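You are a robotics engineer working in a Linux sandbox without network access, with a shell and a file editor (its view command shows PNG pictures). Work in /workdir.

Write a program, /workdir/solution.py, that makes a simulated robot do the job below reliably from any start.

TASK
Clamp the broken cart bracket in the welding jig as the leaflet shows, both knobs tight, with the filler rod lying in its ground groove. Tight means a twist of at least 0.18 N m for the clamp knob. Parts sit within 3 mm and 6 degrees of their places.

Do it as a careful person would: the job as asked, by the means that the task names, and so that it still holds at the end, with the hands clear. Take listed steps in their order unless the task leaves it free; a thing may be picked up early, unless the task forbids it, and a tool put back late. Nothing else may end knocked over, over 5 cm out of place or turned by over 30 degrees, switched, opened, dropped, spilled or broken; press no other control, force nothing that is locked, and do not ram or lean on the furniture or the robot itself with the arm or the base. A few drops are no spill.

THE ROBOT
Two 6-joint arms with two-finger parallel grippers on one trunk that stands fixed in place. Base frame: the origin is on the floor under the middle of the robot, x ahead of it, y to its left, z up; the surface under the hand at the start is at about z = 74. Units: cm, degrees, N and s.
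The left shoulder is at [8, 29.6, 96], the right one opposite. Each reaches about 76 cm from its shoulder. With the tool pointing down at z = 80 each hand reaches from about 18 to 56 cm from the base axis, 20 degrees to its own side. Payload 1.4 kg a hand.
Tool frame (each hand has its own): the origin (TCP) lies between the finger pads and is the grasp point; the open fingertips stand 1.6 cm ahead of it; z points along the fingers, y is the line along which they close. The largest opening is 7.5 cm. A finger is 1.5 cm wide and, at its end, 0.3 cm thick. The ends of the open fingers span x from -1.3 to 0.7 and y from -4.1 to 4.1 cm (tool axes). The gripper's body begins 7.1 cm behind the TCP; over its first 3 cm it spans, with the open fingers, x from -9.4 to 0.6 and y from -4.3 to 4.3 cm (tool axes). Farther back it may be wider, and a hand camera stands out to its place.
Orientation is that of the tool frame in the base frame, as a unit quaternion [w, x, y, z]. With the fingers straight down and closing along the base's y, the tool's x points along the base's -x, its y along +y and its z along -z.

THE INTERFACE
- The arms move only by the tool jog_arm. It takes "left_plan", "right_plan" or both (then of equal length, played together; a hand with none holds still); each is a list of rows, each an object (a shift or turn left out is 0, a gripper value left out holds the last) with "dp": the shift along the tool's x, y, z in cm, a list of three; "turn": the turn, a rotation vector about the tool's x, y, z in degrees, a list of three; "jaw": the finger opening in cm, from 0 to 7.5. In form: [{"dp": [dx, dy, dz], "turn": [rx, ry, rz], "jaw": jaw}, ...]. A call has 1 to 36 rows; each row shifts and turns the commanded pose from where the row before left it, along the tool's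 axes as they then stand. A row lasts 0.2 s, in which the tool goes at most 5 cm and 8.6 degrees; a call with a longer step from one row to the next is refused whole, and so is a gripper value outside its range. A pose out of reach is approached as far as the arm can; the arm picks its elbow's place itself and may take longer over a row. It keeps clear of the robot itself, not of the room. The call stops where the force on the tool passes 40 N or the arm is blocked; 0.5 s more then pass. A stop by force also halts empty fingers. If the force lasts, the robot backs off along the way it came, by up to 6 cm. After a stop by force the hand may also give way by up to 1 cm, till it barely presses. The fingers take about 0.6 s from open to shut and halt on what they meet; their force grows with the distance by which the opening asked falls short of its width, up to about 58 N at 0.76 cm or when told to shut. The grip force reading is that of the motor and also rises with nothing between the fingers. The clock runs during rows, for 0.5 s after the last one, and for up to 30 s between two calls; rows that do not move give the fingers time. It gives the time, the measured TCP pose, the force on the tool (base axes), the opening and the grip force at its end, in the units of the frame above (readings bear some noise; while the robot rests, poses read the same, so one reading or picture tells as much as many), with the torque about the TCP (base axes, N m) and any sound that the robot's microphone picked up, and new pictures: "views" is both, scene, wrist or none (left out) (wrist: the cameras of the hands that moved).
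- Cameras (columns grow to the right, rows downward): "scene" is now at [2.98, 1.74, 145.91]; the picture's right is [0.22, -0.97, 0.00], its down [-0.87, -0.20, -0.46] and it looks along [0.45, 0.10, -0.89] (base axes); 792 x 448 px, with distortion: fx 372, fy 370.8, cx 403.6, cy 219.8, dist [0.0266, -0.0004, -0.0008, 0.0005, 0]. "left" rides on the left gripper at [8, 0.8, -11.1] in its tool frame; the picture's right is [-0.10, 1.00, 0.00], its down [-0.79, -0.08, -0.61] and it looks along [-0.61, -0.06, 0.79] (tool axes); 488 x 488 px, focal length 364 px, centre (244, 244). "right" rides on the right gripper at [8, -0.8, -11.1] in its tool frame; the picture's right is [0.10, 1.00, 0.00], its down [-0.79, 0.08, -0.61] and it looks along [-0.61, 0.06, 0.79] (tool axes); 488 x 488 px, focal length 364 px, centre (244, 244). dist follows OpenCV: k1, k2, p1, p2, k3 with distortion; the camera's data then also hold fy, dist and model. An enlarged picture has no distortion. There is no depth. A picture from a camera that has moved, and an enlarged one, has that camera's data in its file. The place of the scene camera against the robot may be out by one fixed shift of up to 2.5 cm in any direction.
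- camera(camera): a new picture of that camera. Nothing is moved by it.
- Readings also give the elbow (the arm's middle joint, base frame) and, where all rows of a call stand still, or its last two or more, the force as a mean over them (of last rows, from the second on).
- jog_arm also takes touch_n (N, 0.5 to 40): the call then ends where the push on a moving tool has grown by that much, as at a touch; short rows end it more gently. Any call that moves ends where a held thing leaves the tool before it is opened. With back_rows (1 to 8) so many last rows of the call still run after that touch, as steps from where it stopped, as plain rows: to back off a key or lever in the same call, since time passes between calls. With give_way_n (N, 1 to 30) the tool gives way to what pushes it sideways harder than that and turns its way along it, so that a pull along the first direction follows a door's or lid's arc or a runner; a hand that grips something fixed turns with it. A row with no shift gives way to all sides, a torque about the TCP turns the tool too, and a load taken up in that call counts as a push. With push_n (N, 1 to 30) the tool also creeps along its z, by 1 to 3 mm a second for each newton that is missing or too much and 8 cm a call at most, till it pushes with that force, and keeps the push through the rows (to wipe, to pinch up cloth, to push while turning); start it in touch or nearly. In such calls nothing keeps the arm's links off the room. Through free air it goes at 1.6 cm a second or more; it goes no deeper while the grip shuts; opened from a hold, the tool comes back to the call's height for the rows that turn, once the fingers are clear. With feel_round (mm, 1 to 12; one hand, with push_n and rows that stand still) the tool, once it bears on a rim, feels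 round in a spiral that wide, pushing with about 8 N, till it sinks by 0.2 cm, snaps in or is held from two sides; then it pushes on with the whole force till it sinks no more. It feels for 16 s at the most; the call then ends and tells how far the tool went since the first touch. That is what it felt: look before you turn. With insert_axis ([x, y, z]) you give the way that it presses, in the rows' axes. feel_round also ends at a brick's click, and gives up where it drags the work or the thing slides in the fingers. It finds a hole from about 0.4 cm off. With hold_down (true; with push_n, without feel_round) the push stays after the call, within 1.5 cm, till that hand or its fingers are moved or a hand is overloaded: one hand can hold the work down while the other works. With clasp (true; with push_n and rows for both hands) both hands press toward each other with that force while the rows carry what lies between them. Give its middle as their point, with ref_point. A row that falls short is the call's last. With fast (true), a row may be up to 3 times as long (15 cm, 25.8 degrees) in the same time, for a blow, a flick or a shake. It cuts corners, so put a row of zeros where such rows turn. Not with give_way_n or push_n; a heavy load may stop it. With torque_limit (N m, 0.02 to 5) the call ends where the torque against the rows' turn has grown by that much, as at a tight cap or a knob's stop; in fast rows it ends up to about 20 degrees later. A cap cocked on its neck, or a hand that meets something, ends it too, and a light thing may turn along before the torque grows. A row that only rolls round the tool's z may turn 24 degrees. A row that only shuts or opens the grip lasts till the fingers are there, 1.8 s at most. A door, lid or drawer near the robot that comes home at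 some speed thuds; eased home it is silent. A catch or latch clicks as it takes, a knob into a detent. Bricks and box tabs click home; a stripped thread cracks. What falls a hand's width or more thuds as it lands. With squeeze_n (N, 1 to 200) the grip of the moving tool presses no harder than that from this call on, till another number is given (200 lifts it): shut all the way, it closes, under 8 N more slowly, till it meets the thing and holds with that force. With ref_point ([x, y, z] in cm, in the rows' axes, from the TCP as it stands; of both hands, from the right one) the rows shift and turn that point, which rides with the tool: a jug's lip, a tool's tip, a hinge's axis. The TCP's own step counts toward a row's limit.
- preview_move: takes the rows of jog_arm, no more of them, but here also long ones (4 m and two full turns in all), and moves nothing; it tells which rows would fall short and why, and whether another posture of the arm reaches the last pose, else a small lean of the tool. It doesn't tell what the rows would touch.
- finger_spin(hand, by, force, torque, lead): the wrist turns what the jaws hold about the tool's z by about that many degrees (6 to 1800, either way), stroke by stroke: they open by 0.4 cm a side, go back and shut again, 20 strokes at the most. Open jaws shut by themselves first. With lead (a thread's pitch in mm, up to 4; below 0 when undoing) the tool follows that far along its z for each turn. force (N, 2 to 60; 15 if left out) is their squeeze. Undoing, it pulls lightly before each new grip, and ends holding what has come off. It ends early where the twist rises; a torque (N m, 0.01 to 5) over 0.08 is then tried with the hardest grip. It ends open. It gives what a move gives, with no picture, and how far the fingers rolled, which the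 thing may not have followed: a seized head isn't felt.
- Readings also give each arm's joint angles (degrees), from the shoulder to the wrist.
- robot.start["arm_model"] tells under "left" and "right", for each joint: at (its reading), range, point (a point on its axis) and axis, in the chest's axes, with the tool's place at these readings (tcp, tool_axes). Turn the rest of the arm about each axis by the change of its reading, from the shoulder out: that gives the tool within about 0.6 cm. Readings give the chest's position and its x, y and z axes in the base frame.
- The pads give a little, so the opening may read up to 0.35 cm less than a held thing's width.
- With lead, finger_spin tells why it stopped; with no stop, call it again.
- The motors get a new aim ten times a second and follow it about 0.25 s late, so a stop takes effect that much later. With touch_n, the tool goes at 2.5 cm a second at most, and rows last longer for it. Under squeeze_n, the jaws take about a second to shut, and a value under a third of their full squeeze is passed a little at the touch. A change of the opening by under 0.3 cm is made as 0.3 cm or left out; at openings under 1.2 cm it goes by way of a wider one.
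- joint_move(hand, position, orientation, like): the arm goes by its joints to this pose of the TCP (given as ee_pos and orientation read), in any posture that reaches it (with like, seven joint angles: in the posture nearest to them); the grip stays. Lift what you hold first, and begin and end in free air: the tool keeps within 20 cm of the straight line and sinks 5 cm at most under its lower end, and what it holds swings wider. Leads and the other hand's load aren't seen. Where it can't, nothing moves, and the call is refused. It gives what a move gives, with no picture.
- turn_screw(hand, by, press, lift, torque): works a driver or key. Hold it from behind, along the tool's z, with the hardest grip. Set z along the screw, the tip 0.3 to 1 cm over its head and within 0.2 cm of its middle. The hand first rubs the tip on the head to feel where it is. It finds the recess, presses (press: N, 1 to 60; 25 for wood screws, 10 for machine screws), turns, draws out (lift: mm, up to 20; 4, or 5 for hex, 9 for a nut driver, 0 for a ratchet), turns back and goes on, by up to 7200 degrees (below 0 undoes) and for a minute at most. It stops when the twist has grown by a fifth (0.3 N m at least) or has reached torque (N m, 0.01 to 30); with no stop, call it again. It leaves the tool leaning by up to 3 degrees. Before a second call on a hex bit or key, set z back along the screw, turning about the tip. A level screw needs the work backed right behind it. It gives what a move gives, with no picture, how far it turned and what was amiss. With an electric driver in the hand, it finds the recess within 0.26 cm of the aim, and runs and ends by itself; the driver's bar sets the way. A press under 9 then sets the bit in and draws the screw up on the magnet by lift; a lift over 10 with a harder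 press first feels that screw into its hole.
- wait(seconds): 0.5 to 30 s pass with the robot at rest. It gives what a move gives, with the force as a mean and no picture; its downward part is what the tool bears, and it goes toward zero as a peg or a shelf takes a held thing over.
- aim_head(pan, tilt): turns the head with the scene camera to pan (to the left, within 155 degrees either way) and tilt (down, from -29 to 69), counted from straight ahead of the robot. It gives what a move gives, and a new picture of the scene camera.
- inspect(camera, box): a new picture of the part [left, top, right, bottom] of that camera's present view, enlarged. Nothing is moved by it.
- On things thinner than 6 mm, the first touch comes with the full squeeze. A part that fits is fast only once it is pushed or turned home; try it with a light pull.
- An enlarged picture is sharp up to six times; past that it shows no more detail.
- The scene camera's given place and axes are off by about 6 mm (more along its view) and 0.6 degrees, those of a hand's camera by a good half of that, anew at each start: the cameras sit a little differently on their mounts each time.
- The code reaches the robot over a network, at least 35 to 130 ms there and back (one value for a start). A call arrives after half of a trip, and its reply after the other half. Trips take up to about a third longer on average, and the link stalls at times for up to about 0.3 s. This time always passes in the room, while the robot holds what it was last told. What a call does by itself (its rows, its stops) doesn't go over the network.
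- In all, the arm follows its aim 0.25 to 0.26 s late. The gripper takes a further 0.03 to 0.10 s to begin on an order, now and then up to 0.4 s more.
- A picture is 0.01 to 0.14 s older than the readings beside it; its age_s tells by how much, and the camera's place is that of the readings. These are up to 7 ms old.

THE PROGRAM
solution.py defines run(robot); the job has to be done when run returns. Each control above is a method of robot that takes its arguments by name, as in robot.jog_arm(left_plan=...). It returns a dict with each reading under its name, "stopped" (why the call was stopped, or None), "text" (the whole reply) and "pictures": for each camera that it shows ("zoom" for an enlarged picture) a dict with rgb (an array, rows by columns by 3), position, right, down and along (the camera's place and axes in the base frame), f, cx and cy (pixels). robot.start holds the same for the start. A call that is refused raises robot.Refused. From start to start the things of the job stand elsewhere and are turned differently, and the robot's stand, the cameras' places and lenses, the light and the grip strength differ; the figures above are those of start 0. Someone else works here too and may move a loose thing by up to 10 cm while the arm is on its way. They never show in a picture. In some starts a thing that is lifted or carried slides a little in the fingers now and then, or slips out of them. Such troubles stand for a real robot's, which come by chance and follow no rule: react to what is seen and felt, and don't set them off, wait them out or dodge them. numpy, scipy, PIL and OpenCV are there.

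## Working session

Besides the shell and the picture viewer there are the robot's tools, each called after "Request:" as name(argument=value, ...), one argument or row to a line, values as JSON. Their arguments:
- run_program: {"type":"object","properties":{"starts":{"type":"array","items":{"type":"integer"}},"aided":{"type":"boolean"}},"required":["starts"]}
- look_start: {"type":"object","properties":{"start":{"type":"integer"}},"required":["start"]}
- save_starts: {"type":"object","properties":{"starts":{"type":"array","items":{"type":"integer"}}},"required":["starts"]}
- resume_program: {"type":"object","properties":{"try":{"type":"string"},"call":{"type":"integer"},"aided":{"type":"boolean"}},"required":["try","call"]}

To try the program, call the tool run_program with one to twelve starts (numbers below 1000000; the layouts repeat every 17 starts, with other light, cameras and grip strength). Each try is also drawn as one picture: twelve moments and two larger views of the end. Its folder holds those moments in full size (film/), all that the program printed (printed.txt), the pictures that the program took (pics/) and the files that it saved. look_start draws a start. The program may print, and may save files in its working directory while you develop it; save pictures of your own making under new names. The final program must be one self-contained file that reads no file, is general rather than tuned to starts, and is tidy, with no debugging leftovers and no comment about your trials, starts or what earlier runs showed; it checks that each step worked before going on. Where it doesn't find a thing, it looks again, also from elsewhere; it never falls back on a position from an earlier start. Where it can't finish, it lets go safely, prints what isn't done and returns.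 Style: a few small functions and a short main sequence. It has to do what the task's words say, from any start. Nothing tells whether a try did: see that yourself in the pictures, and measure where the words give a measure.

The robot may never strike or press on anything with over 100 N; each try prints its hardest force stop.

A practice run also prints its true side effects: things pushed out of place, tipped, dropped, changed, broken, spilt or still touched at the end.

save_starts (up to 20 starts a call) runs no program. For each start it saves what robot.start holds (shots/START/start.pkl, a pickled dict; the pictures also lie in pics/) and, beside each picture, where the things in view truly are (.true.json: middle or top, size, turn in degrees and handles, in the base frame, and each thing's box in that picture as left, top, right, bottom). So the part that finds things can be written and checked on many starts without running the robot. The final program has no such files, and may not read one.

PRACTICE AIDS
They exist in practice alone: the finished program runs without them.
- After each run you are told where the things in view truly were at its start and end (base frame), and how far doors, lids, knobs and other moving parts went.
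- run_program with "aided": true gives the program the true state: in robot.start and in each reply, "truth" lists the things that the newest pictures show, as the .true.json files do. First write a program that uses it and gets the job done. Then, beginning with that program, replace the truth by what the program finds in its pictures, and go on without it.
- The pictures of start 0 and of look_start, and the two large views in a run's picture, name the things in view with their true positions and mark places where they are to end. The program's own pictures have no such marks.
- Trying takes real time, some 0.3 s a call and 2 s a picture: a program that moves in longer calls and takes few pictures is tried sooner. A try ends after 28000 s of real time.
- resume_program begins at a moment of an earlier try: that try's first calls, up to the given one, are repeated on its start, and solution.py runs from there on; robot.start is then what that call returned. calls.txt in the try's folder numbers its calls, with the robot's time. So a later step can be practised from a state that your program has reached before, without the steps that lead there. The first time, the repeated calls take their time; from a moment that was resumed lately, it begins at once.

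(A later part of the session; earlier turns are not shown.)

```bash
cd /workdir && cat x2.py x4.py res.py dbg.py dev.py build.py t8.py; ls runs
```

```text
def do_step(bench,kind,goal,entry,offset=(0,0,0)):
    for _ in range(3):
        bench.survey()
        goals=goal_poses(bench,kind,goal)
        plans=[(Planner(bench,t).plan(goals,entry+1.5+TABLE-goals[0][2,3]),t) for t in bench.things if t.kind==kind and not t.placed and t.pose is not None]
        (c,arm,g,w,end),t=min(plans,key=lambda p:p[0][0])
        DBG('STEP',kind,arm.name,c,tool_numbers(t.pose@g),tool_numbers(end@g))
        if not np.isfinite(c): return
        hold=pick(bench,arm,t,g,w)
        if not any(end is q for q in goals):
            put_down(bench,arm,t,hold,end); bench.park(arm); continue
        place(bench,arm,t,hold,end,entry,offset)
        t.pose=bench.jig@goal
        bench.park(arm)
        v=bench.other(arm).look(bench.jig[:3,3]+2*UP,20); on_jig(bench,v,2.5)
        t.placed=False; F=bench.fixture().at(bench.jig); t.placed=True
        T,s,_=fit(t.shape,t.pose,[v,bench.look(bench.jig[:3,3]+2*UP,19)],spread(2,.3),0.5,F)
        DBG('SEATED',kind,s,motion_between(t.pose,T),view=v,shapes=[F,t.shape.at(T)])
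        return
@logged
def run(robot):
    bench=Bench(robot)
    for a in bench.arms: bench.park(a)
    bench.find_jig()
    for a in bench.arms:
        calibrate(bench,a); bench.park(a)
    for kind,goal,entry in STEPS[:8]:
        do_step(bench,kind,goal,entry,(0.17,0.17,0) if bench.jig[1,3]>0 else (0,0,0))

@logged
def run(robot):
    bench=resumed(robot,8); bench.survey()
    kind,goal,entry=STEPS[8]
    goals=goal_poses(bench,kind,goal)
    plans=[(Planner(bench,t).plan(goals,entry+1.5+TABLE-goals[0][2,3]),t) for t in bench.things if t.kind==kind and not t.placed and t.pose is not None]
    (c,arm,g,w,end),t=min(plans,key=lambda p:p[0][0])
    DBG('STEP',kind,arm.name,c,tool_numbers(t.pose@g),tool_numbers(end@g))
    hold=pick(bench,arm,t,g,w)
    end=end@flat(yaw=30)
    def over(height): return raised(end, TABLE + entry + height - end[2, 3])
    travel(bench, arm, over(2.5) @ inv(hold), (t, hold), rest=8)
    hand, hold = measure(bench, arm, t, hold)
    hand = line_up(bench, arm, t, hand, hold, over(0.4))
    sink(arm,0.8); hand,_=sight_hand(bench,arm,t.shape.at(hold))
    t.pose=flat(*end[:2,3],TABLE+6.1,heading(hand@hold)); hold=inv(g); drop=PITCH*STROKE/360
    def turn(a,b,**k):
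        start=arm.pose; ok=swing(arm,seat,hold,(a,b),**k); DBG('   turn',ok,motion_between(seat@flat(yaw=b)@inv(hold),arm.pose),arm.force,arm.moment,arm.opening); return ok
    for k in range(40):
        if k%5==0:
            if k: hand=sight_knob(bench,arm,t)
            else: hand,_=sight_hand(bench,arm,t.shape.at(hold))
            seat=arm.pose@inv(hand)@t.pose
            if k: arm.nudge(seat@inv(hold))
            else: arm.nudge(seat@inv(hold),arm.truly(arm.aim)[0])
            arm.aim=arm.reading_for(seat@inv(hold))
        ok=turn(0,-72,drop=drop,torque_limit=0.15,jaw=0)
        seat=raised(seat,-drop); t.pose=raised(t.pose,-drop)
        if not ok: break
        turn(-72,0,jaw=5)
    DBG(k)
    for lim in (0.25,0.25,0.4,0.6,0.9,1.3,2):
        a=heading(inv(seat)@arm.pose@hold); arm.grip(5)
        if a<-35: turn(a,a+72,jaw=5); a+=72
        seat=seat@flat(yaw=a); t.pose=t.pose@flat(yaw=a); DBG('LIM',lim,a)
        hand=sight_knob(bench,arm,t); seat=arm.pose@inv(hand)@t.pose; arm.nudge(seat@inv(hold)); arm.aim=arm.reading_for(seat@inv(hold))
        turn(0,-40,step=1.5,torque_limit=lim,jaw=0); DBG([l for l in robot.log[-1][2]['text'].split(chr(10)) if 'sound' in l or 'hear' in l])
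    arm.grip(5); arm.nudge(raised(arm.pose,6))

def resumed(robot,n):
    bench=Bench(robot)
    bench.head=View(robot.aim_head(pan=0,tilt=58)["pictures"]["scene"]); ov=bench.overview()
    S=sum((SHAPES[k].at(g) for k,g,e in STEPS[:n]),SHAPES['jig']); res=[]
    for x in (43.7,48.7,53.7):
        for y in (-8,-3,2,7):
            res.append(sweep(S,flat(x,y,TABLE),bench.head,spread(.5,1),3))
    seen=max(res,key=lambda r:r[1])[0]
    seen,s,_=fit(S,seen,ov.views,spread([.5,.5,2],[1,1,1.5]),0.8); seen,s,_=fit(S,seen,[bench.look(seen[:3,3]+2*UP,19)],spread(.5,1))
    bench.jig=flat(*seen[:2,3],TABLE,heading(seen)); bench.head_error=bench.jig@inv(seen); bench.head.camera=bench.head_error@bench.head.camera
    DBG('resumed',s,bench.jig[:3,3])
    for kind,goal,entry in STEPS[:n]:
        t=[t for t in bench.things if t.kind==kind and not t.placed][0]; t.placed=True; t.seat=None; t.pose=bench.jig@goal
    for a in bench.arms:
        calibrate(bench,a); bench.park(a)
    return bench
import pickle, time, os, traceback
np.set_printoptions(precision=2, suppress=True, linewidth=200)
_N = [0]; _OUT = []; _ROBOT = [None]; _T0 = time.time()
def _draw(view, shapes, scale=1.5):
    im=cv2.resize(np.clip(view.image[:,:,::-1]*1.3,0,255).astype(np.uint8),None,fx=scale,fy=scale,interpolation=cv2.INTER_CUBIC)
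    for i,s in enumerate(shapes):
        uv=view.pixels(view.visible(s,sum([x for x in shapes if x is not s],Shape()))[:,:3])
        for p in (uv+0.5)*scale-0.5: cv2.circle(im,tuple((p*16).round().astype(int).tolist()),8,[(0,255,0),(0,255,255),(255,0,255),(255,255,0)][i%4],-1,cv2.LINE_AA,4)
    return im
def DBG(*a, view=None, views=(), shapes=()):
    r=_ROBOT[0]
    line=f'[{len(r.log)-1} {time.time()-_T0:.0f}s] '+' '.join(f'{x:.2f}' if isinstance(x,(float,np.floating)) else str(x) for x in a)
    for v in ([view] if view is not None else views):
        _N[0]+=1; cv2.imwrite(f'd{_N[0]:03d}.jpg',_draw(v,shapes),[1,88]); line+=f' d{_N[0]:03d}'
    _OUT.append(line)
class Log:
    def __init__(s,robot):
        s.r=robot; s.Refused=robot.Refused; s.start=robot.start; s.log=[('start',{},s.strip(robot.start))]; s.spent={}; s.truth={}
    def strip(s,r):
        return {k:({c:{a:b for a,b in p.items() if a!='rgb'} for c,p in v.items()} if k=='pictures' else v) for k,v in r.items()}
    def __getattr__(s,n):
        f=getattr(s.r,n)
        def g(**k):
            t=time.time(); r=f(**k); s.log.append((n,k,s.strip(r))); e=s.spent.setdefault(n,[0,0]); e[0]+=1; e[1]+=time.time()-t
            if r.get('stopped'): DBG('   stop',n,r['stopped'])
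            return r
        return g
def logged(f):
    def run(robot):
        robot=_ROBOT[0]=Log(robot)
        try: f(robot)
        except Exception: DBG(traceback.format_exc()); print(traceback.format_exc()[-600:])
        finally:
            DBG('spent',{k:(v[0],round(v[1])) for k,v in robot.spent.items()})
            pickle.dump(robot.log,open('log.pkl','wb')); open('dbg.txt','w').write('\n'.join(_OUT)+'\n')
    return run
import pickle,glob,cv2,os,json,time,numpy as np
from mont import mont
np.set_printoptions(precision=2,suppress=True,linewidth=170)
def DBG(*a,**k): pass
for _f in sorted(glob.glob('/workdir/src/[a-y]_*.py')): exec(compile(open(_f).read(),_f,'exec'))
def load(run,rgb=True):
    L=pickle.load(open(f'runs/{run}/log.pkl','rb'))
    files={}
    for f in sorted(glob.glob(f'runs/{run}/pics/*.png'),key=lambda f:int(os.path.basename(f).split('_')[0])):
        files.setdefault(f.split('_')[-1][:-4],[]).append(f)
    for e in L:
        if not isinstance(e[2],dict): continue
        for c,p in e[2].get('pictures',{}).items():
            p['file']=files[c].pop(0)
            if rgb: p['rgb']=cv2.imread(p['file'])[:,:,::-1].copy()
    return L
def picfile(f): return {**json.load(open(f+'.json')),'rgb':cv2.imread(f+'.png')[:,:,::-1]}
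NAME={'backing block':'block','heel bar':'heel','locating pin':'pin','round bracket half':'round','square bracket half':'square','clamp strap':'strap','filler rod':'rod','clamp knob':'knob','pin block':'pin block','rod rest':'rod rest'}
def true_pose(t):
    k=NAME[t['name']]; T=flat(*t['centre'][:2],t['foot_top_z'][0],t['yaw']+90+{'square':180,'knob':-18}.get(k,0))
    return k,T@pose({'round':[0,3.14,0],'square':[0,3.06,0],'strap':[0.36,0,0]}.get(k,[0,0,0]))
def draw(view,shapes,scale=2,others=None,crop=None):
    im=cv2.resize(np.clip(view.image[:,:,::-1]*1.3,0,255).astype(np.uint8),None,fx=scale,fy=scale,interpolation=cv2.INTER_CUBIC)
    for i,s in enumerate(shapes):
        o=sum([x for x in shapes if x is not s],others or Shape())
        uv=view.pixels(view.visible(s,o)[:,:3])
        for p in (uv+0.5)*scale-0.5: cv2.circle(im,tuple((p*16).round().astype(int).tolist()),8,[(0,255,0),(0,255,255),(255,0,255),(255,255,0)][i%4],-1,cv2.LINE_AA,4)
    if crop is not None:
        c=(view.pixels(np.array(crop[0]))*scale).astype(int); r=int(crop[1]*view.scale(crop[0])*scale)
        im=cv2.getRectSubPix(im,(2*r,2*r),tuple(map(float,c)))
    return im
def plot(series,out='v/a.png',w=1300,h=170):
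    ims=[]
    for ys in series:
        im=np.full((h,w,3),255,np.uint8); lo=min(np.min(y) for y in ys); hi=max(np.max(y) for y in ys)+1e-9
        for y,c in zip(ys,[(255,0,0),(0,0,255),(0,150,0),(0,0,0)]):
            p=np.c_[np.linspace(50,w-5,len(y)),h-8-(np.array(y)-lo)/(hi-lo)*(h-16)].astype(np.int32)
            cv2.polylines(im,[p],False,c,1,cv2.LINE_AA)
            for q in p: cv2.circle(im,tuple(q.tolist()),2,c,-1)
        cv2.putText(im,f'{hi:.2f}',(0,14),0,.45,0); cv2.putText(im,f'{lo:.2f}',(0,h-4),0,.45,0); im[-1]=0; ims.append(im)
    cv2.imwrite(out,np.vstack(ims))
import glob,sys
parts=[open(f).read().strip('\n') for f in sorted(glob.glob('src/[a-y]_*.py'))]
extra=[open(f).read() for f in sys.argv[1:]]
open('solution.py','w').write('\n\n\n'.join(parts+extra).rstrip('\n')+'\n')
from dev import *
import sys,dev
class FakeRobot:
    start={'pictures':{'left':1,'right':1},**{f'{n}_{k}':v for n in SIDE for k,v in dict(orientation=[0,0,1,0],ee_pos=[30,30*SIDE[n],100],width=7.5,wrist_force=[0,0,0],moment=[0,0,0]).items()}}
def world(run,pitch=0):
    J,found,H,bare,m=pickle.load(open(f'v/{run}.pkl','rb'))
    b=Bench(FakeRobot); b.jig=J; b.bare=bare; b.clutter=H
    for k,T in found:
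        t=[t for t in b.things if t.kind==k and t.pose is None][0]; t.pose=T
    for a in b.arms: a.errors[3]=pitch; a.errors[13:15]=m[:2]
    return b
if __name__=='__main__':
  for run in ([f'007_start{k}' for k in (1,2,3,5,6,8,9,10,14,15)]+['004_start0','004_start13'])[int(sys.argv[1]):int(sys.argv[2])]:
    for pitch in (-4,4):
        b=world(run,pitch); out=[]; t0=time.time()
        for kind,goal,entry in STEPS:
            s=''
            for n in range(3):
                goals=goal_poses(b,kind,goal)
                plans=[(Planner(b,t).plan(goals,entry+1.5+TABLE-goals[0][2,3]),t) for t in b.things if t.kind==kind and not t.placed]
                (c,arm,g,w,end),t=min(plans,key=lambda p:p[0][0])
                s+=f'{arm.name[0]}{tool_numbers(g)[4]:.0f}:{c:.1f}>'
                t.pose=end; t.seat=None
                if any(end is g for g in goals) or not np.isfinite(c): break
            t.pose=b.jig@goal; t.placed=True; out.append(kind[:3]+' '+s[:-1])
        print(run[9:],pitch,' | '.join(out),round(time.time()-t0))
002_start0
003_start0
004_start0
004_start13
005_start0
006_start0
007_start1
007_start10
007_start14
007_start15
007_start2
007_start3
007_start5
007_start6
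007_start8
007_start9
008_start0
008_start3
008_start8
009_start0
009_start3
010_start0
011_start15
012_start15
013_start15
014_start15
015_start15
015_start5
016_start15
017_start15
018_start15
019_start15
```

View /workdir/start0/pics/000_scene.png

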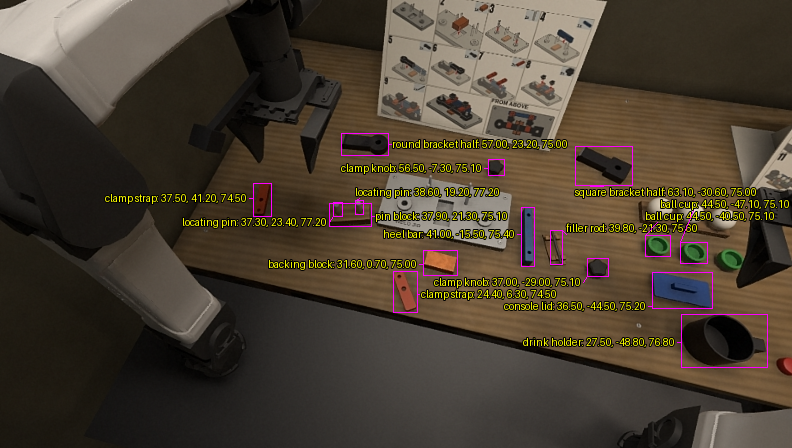

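```bash
cd /workdir && ls v | head -80; ls runs/002_start0/pics runs/003_start0/pics | head -60; cat mont.py
```

```text
004_start0.pkl
004_start13.pkl
007_start1.pkl
007_start10.pkl
007_start14.pkl
007_start15.pkl
007_start2.pkl
007_start3.pkl
007_start5.pkl
007_start6.pkl
007_start8.pkl
007_start9.pkl
a.png
b.png
ba
c.png
d.png
runs/002_start0/pics:
000_left.json
000_left.png
000_right.json
000_right.png
000_scene.json
000_scene.png
001_scene.json
001_scene.png
002_scene.json
002_scene.png
003_zoom.json
003_zoom.png
004_scene.json
004_scene.png
005_zoom.json
005_zoom.png
006_zoom.json
006_zoom.png
007_zoom.json
007_zoom.png
008_zoom.json
008_zoom.png
009_zoom.json
009_zoom.png

runs/003_start0/pics:
000_left.json
000_left.png
000_right.json
000_right.png
000_scene.json
000_scene.png
001_scene.json
001_scene.png
002_zoom.json
002_zoom.png
003_zoom.json
003_zoom.png
004_zoom.json
004_zoom.png
005_zoom.json
005_zoom.png
006_zoom.json
006_zoom.png
007_zoom.json
007_zoom.png
008_scene.json
008_scene.png
009_zoom.json
009_zoom.png
010_zoom.json
010_zoom.png
011_zoom.json
011_zoom.png
012_zoom.json
012_zoom.png
013_zoom.json
013_zoom.png
014_zoom.json
import sys,cv2,numpy as np
def mont(files,out,cols=2,scale=1.0,label=True):
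    ims=[cv2.imread(f) if isinstance(f,str) else f for f in files]
    ims=[cv2.resize(i,None,fx=scale,fy=scale,interpolation=cv2.INTER_AREA) if scale!=1 else i for i in ims]
    h=max(i.shape[0] for i in ims); w=max(i.shape[1] for i in ims)
    rows=(len(ims)+cols-1)//cols
    M=np.zeros((rows*h,cols*w,3),np.uint8)
    for k,i in enumerate(ims):
        i=i.copy()
        if label and isinstance(files[k],str): cv2.putText(i,'/'.join(files[k].split('/')[-3:]),(3,12),0,0.4,(0,255,255),1)
        M[k//cols*h:k//cols*h+i.shape[0],k%cols*w:k%cols*w+i.shape[1]]=i
    cv2.imwrite(out,M)
if __name__=='__main__':
    mont(sys.argv[4:],sys.argv[1],int(sys.argv[2]),float(sys.argv[3]))
```

```bash
cd /workdir && python3 mont.py v/a.png 2 1 runs/002_start0/pics/00[5-8]_zoom.png
```

```text
(no output)
```

View /workdir/v/a.png

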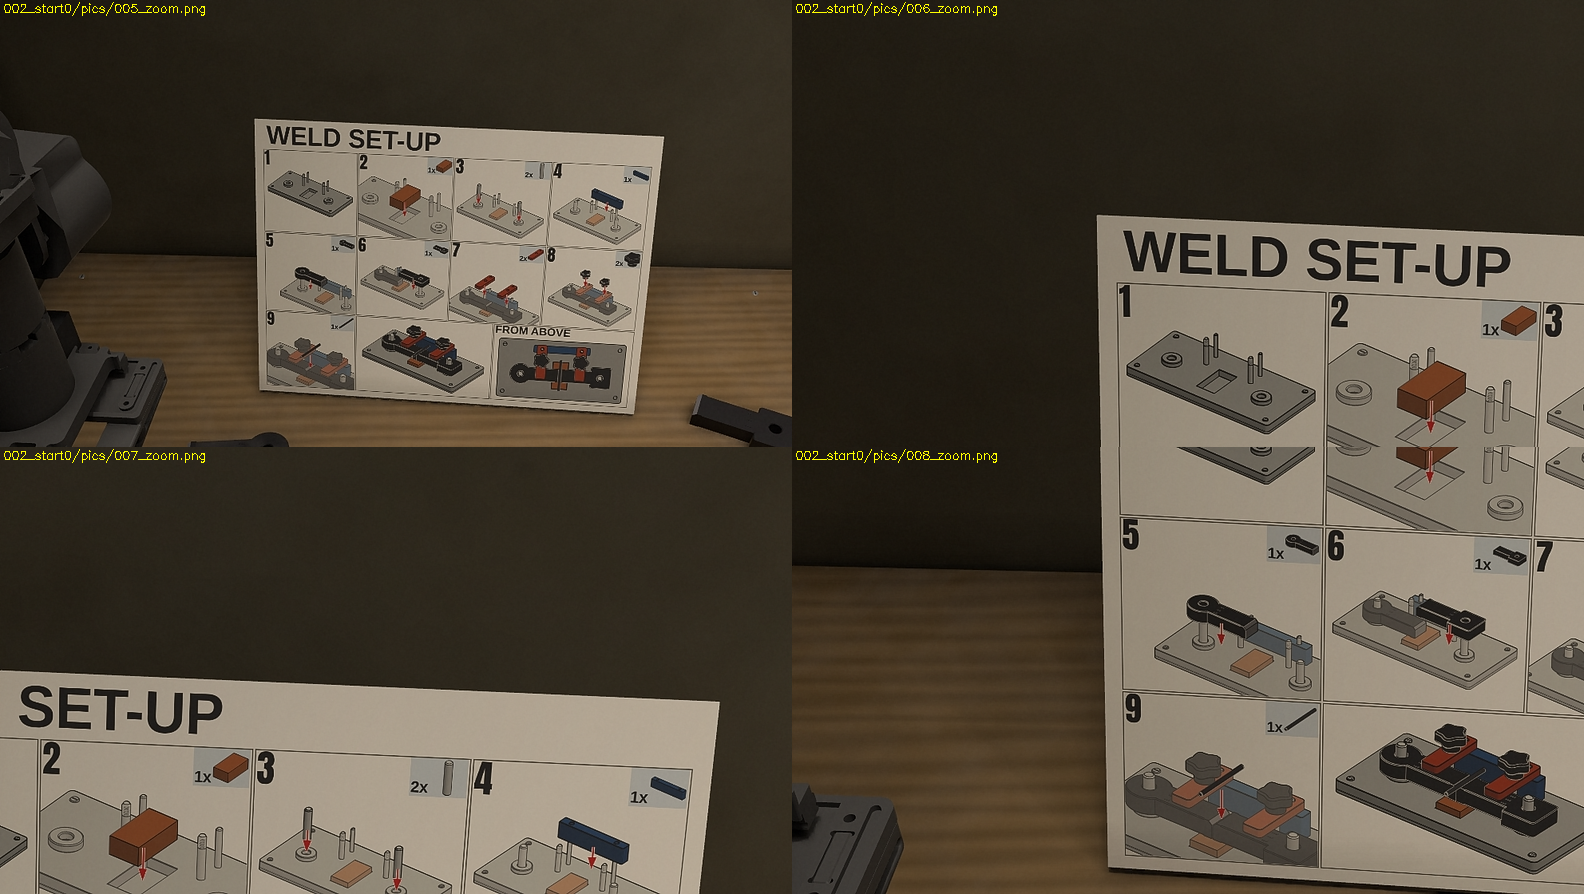

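```bash
cd /workdir && grep -v "mount\|jig " runs/019_start15/dbg.txt | cut -c1-190 | sed -n '1,32p;72,130p'
```

```text
[8 9s] resumed 0.70 [44.9  -8.58 74.  ]
[46 47s]    found knob 0.76 (array([ 30.82, -12.06]), 1)
[46 48s]    found knob 0.71 (array([ 52.8 , -35.05]), 24)
[46 50s]    found pin block 0.73 (array([59.69, 21.22]), 19)
[46 53s]    found rod rest 0.80 (array([ 27.5 , -19.81]), 21)
[143 70s] STEP knob right 0.01 [ 30.53 -12.49  76.63  54.91  20.    -0.  ] [46.63 -4.69 82.05 38.09 20.    0.  ]
[143 70s]    travel right [ 30.53 -12.49  81.03  54.91  20.    -0.  ] hits 0 3 cruise 81.03
[146 73s]    locate knob 0.58 [-0.54  0.04 -0.95  0.03  0.11 -0.01] d017
[148 74s]    locate knob 0.56 [-0.25 -0.16 -0.18 -0.01  0.    0.01] d018
[150 76s]    gripped 3.25 3.30 [-0.32 -0.03 -0.39  0.03 -0.03 -0.01] [-0.8  0.3  2.8]
[151 77s]    travel right [46.86 -4.81 85.31 68.06 20.03  0.41] hits 0 3 cruise 85.81
[155 81s]    measure 0.56 slid [ 0.28 -0.    0.79  0.09 -0.01 -0.02] hand [-0.07  0.08  0.61  0.04  0.06  0.05] d019 d020
[155 81s]       miss [-0.14  0.52 -0.   -0.23 -0.12 -2.25] 0.26
[157 83s]       miss [ 0.85 -0.38 -0.    0.03  0.09 -0.09] 0.10
[159 84s]       miss [ 0.54 -0.35 -0.    0.07  0.06  0.03] 0.09
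[161 86s]       miss [ 0.05 -0.28 -0.    0.07  0.    0.21] 0.07
[162 87s]       sink 0.80 [-0.1  -0.05 -0.08  0.08 -0.03 -0.39] [-2.6 -1.8  4. ] [-0.01 -0.28 -0.05]
[166 91s]    turn True [-0.38 -0.62  0.85  0.15 -0.02  0.07] [-2.3  0.8 -3.4] [-0.16 -0.25  0.06] 3.25
[167 93s]    turn True [-0.03 -0.32 -0.31  0.05  0.04  0.2 ] [-1.6 -0.3  0.2] [-0.01 -0.02 -0.04] 5.05
[168 96s]    turn True [-0.4  -0.51  0.96  0.07 -0.01  0.15] [-1.2 -0.2  0. ] [-0.19 -0.11  0.04] 3.25
[169 97s]    turn True [-0.08 -0.46 -0.4   0.04  0.1   0.2 ] [-1.3 -0.1  0.7] [ 0.01  0.01 -0.04] 5.05
[170 100s]    turn True [-0.46 -1.09  1.32  0.11 -0.01  0.11] [ 0.8  2.2 -0.2] [-0.66  0.22  0.  ] 3.22
[171 102s]    turn True [-0.06 -0.35 -0.07  0.02  0.07  0.17] [-1.3 -0.5  0.9] [ 0.01 -0.05 -0.03] 5.02
[172 104s]    turn True [-0.52 -0.87  0.95  0.09 -0.01  0.14] [ 0.1  1.2 -0.6] [-0.59  0.21  0.03] 3.25
[173 106s]    turn True [-0.02 -0.57 -0.26  0.04  0.11  0.26] [-0.5  0.   0.2] [ 0.   -0.01 -0.01] 4.96
[174 108s]    turn True [-0.52 -1.09  0.96  0.15 -0.05  0.2 ] [-0.7  0.6  0.3] [-0.61 -0.04  0.06] 3.25
[175 109s]    turn True [-0.08 -0.48 -0.34 -0.04  0.19  0.26] [-0.8  0.2  0.9] [ 0.01 -0.01 -0.01] 4.96
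[176 110s]    knob 0.64 [ 0.03  0.27  5.96  0.04 -0.02  0.03] 6.01 d021
[178 113s]    turn True [ 0.01  0.02  1.41  0.02 -0.09 -0.01] [0.6 0.8 1.2] [-0.35  0.14  0.09] 3.25
[179 115s]    turn True [ 0.21  0.08 -0.08 -0.04 -0.04 -0.07] [0.3 0.4 0.6] [ 0.03 -0.01  0.02] 5.05
[180 117s]    turn True [-0.12 -0.01  0.69  0.01  0.03 -0.11] [-3.2 -1.3 -0.4] [ 0.1  -0.22  0.03] 3.25
[181 119s]    turn True [ 0.03  0.09  0.01 -0.08 -0.04  0.06] [-1.4 -1.1  0.2] [-0.02 -0.02 -0.03] 5.05
[224 195s]    knob 0.56 [ 0.07  0.23  3.52  0.02 -0.02 -0.02] 5.49 d025
[226 200s]    turn False [ 0.02  0.08  1.76 -0.01  0.09 -0.05] [-0.6 -0.8 -0.1] [ 0.04  0.13 -0.03] 3.25
[226 200s] 25
[228 201s]    turn True [-0.09 -0.22 -0.17  0.01  0.01  0.04] [-1.2 -0.5 -0.5] [ 0.   -0.02 -0.02] 5.05
[228 201s] LIM 0.25 1.76
[229 202s]    knob 0.54 [-0.23  0.15 -0.59  0.01 -0.    0.  ] 5.47 d026
[231 207s]    turn False [-0.36 -0.13 34.67  0.15 -0.1  -0.1 ] [-0.4 -0.3 -0.8] [ 0.11 -0.16 -0.03] 3.25
[231 207s] []
[232 207s] LIM 0.25 -5.32
[233 208s]    knob 0.56 [-0.05  0.17  0.03  0.02 -0.01  0.01] 5.48 d027
[235 212s]    turn False [ 0.32  0.05 37.32  0.2  -0.12  0.03] [-0.8 -0.6  0.5] [ 0.12 -0.07  0.01] 3.22
[235 212s] []
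[236 212s] LIM 0.40 -2.68
[237 213s]    knob 0.57 [-0.25  0.19 -0.04  0.03 -0.01 -0.  ] 5.48 d028
[239 221s]    turn False [-0.05 -0.24 26.6   0.1  -0.14  0.04] [-0.9 -0.4 -1. ] [ 0.13 -0.03 -0.08] 3.25
[239 221s] []
[240 222s] LIM 0.60 -13.40
[241 222s]    knob 0.65 [-0.43  0.26  0.7   0.03 -0.   -0.01] 5.47 d029
[243 230s]    turn False [-0.56 -0.29 28.21  0.08 -0.2  -0.04] [ 0.  -0.3  0.3] [ 0.   -0.07 -0.03] 3.25
[243 230s] []
[244 231s] LIM 0.90 -11.78
[245 232s]    knob 0.64 [-0.26  0.21  0.36  0.01 -0.01  0.02] 5.49 d030
[247 241s]    turn False [-0.2  -0.17 18.91  0.2  -0.21  0.04] [-2.6  0.5 -0.2] [-0.08 -0.14 -0.17] 3.25
[247 241s] []
[248 242s] LIM 1.30 -21.08
[249 242s]    knob 0.63 [-0.22 -0.01  1.27 -0.01  0.01 -0.04] 5.45 d031
[251 253s]    turn True [-0.43  0.58  5.52 -0.17 -0.06 -0.08] [-0.8 -2.6 -0.1] [0.06 0.05 0.79] 3.28
[251 253s] []
[252 254s] LIM 2 -34.49
[253 254s]    knob 0.59 [ 0.18 -0.35 14.19 -0.01 -0.03 -0.03] 5.42 d032
[255 266s]    turn True [-0.14  1.31  3.1  -0.33 -0.1  -0.1 ] [-1.4 -3.5  0.4] [ 0.35 -0.05  0.68] 3.25
[255 266s] []
[257 267s] spent {'camera': (36, 20), 'aim_head': (1, 1), 'inspect': (12, 8), 'jog_arm': (109, 199), 'preview_move': (99, 14)}
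```

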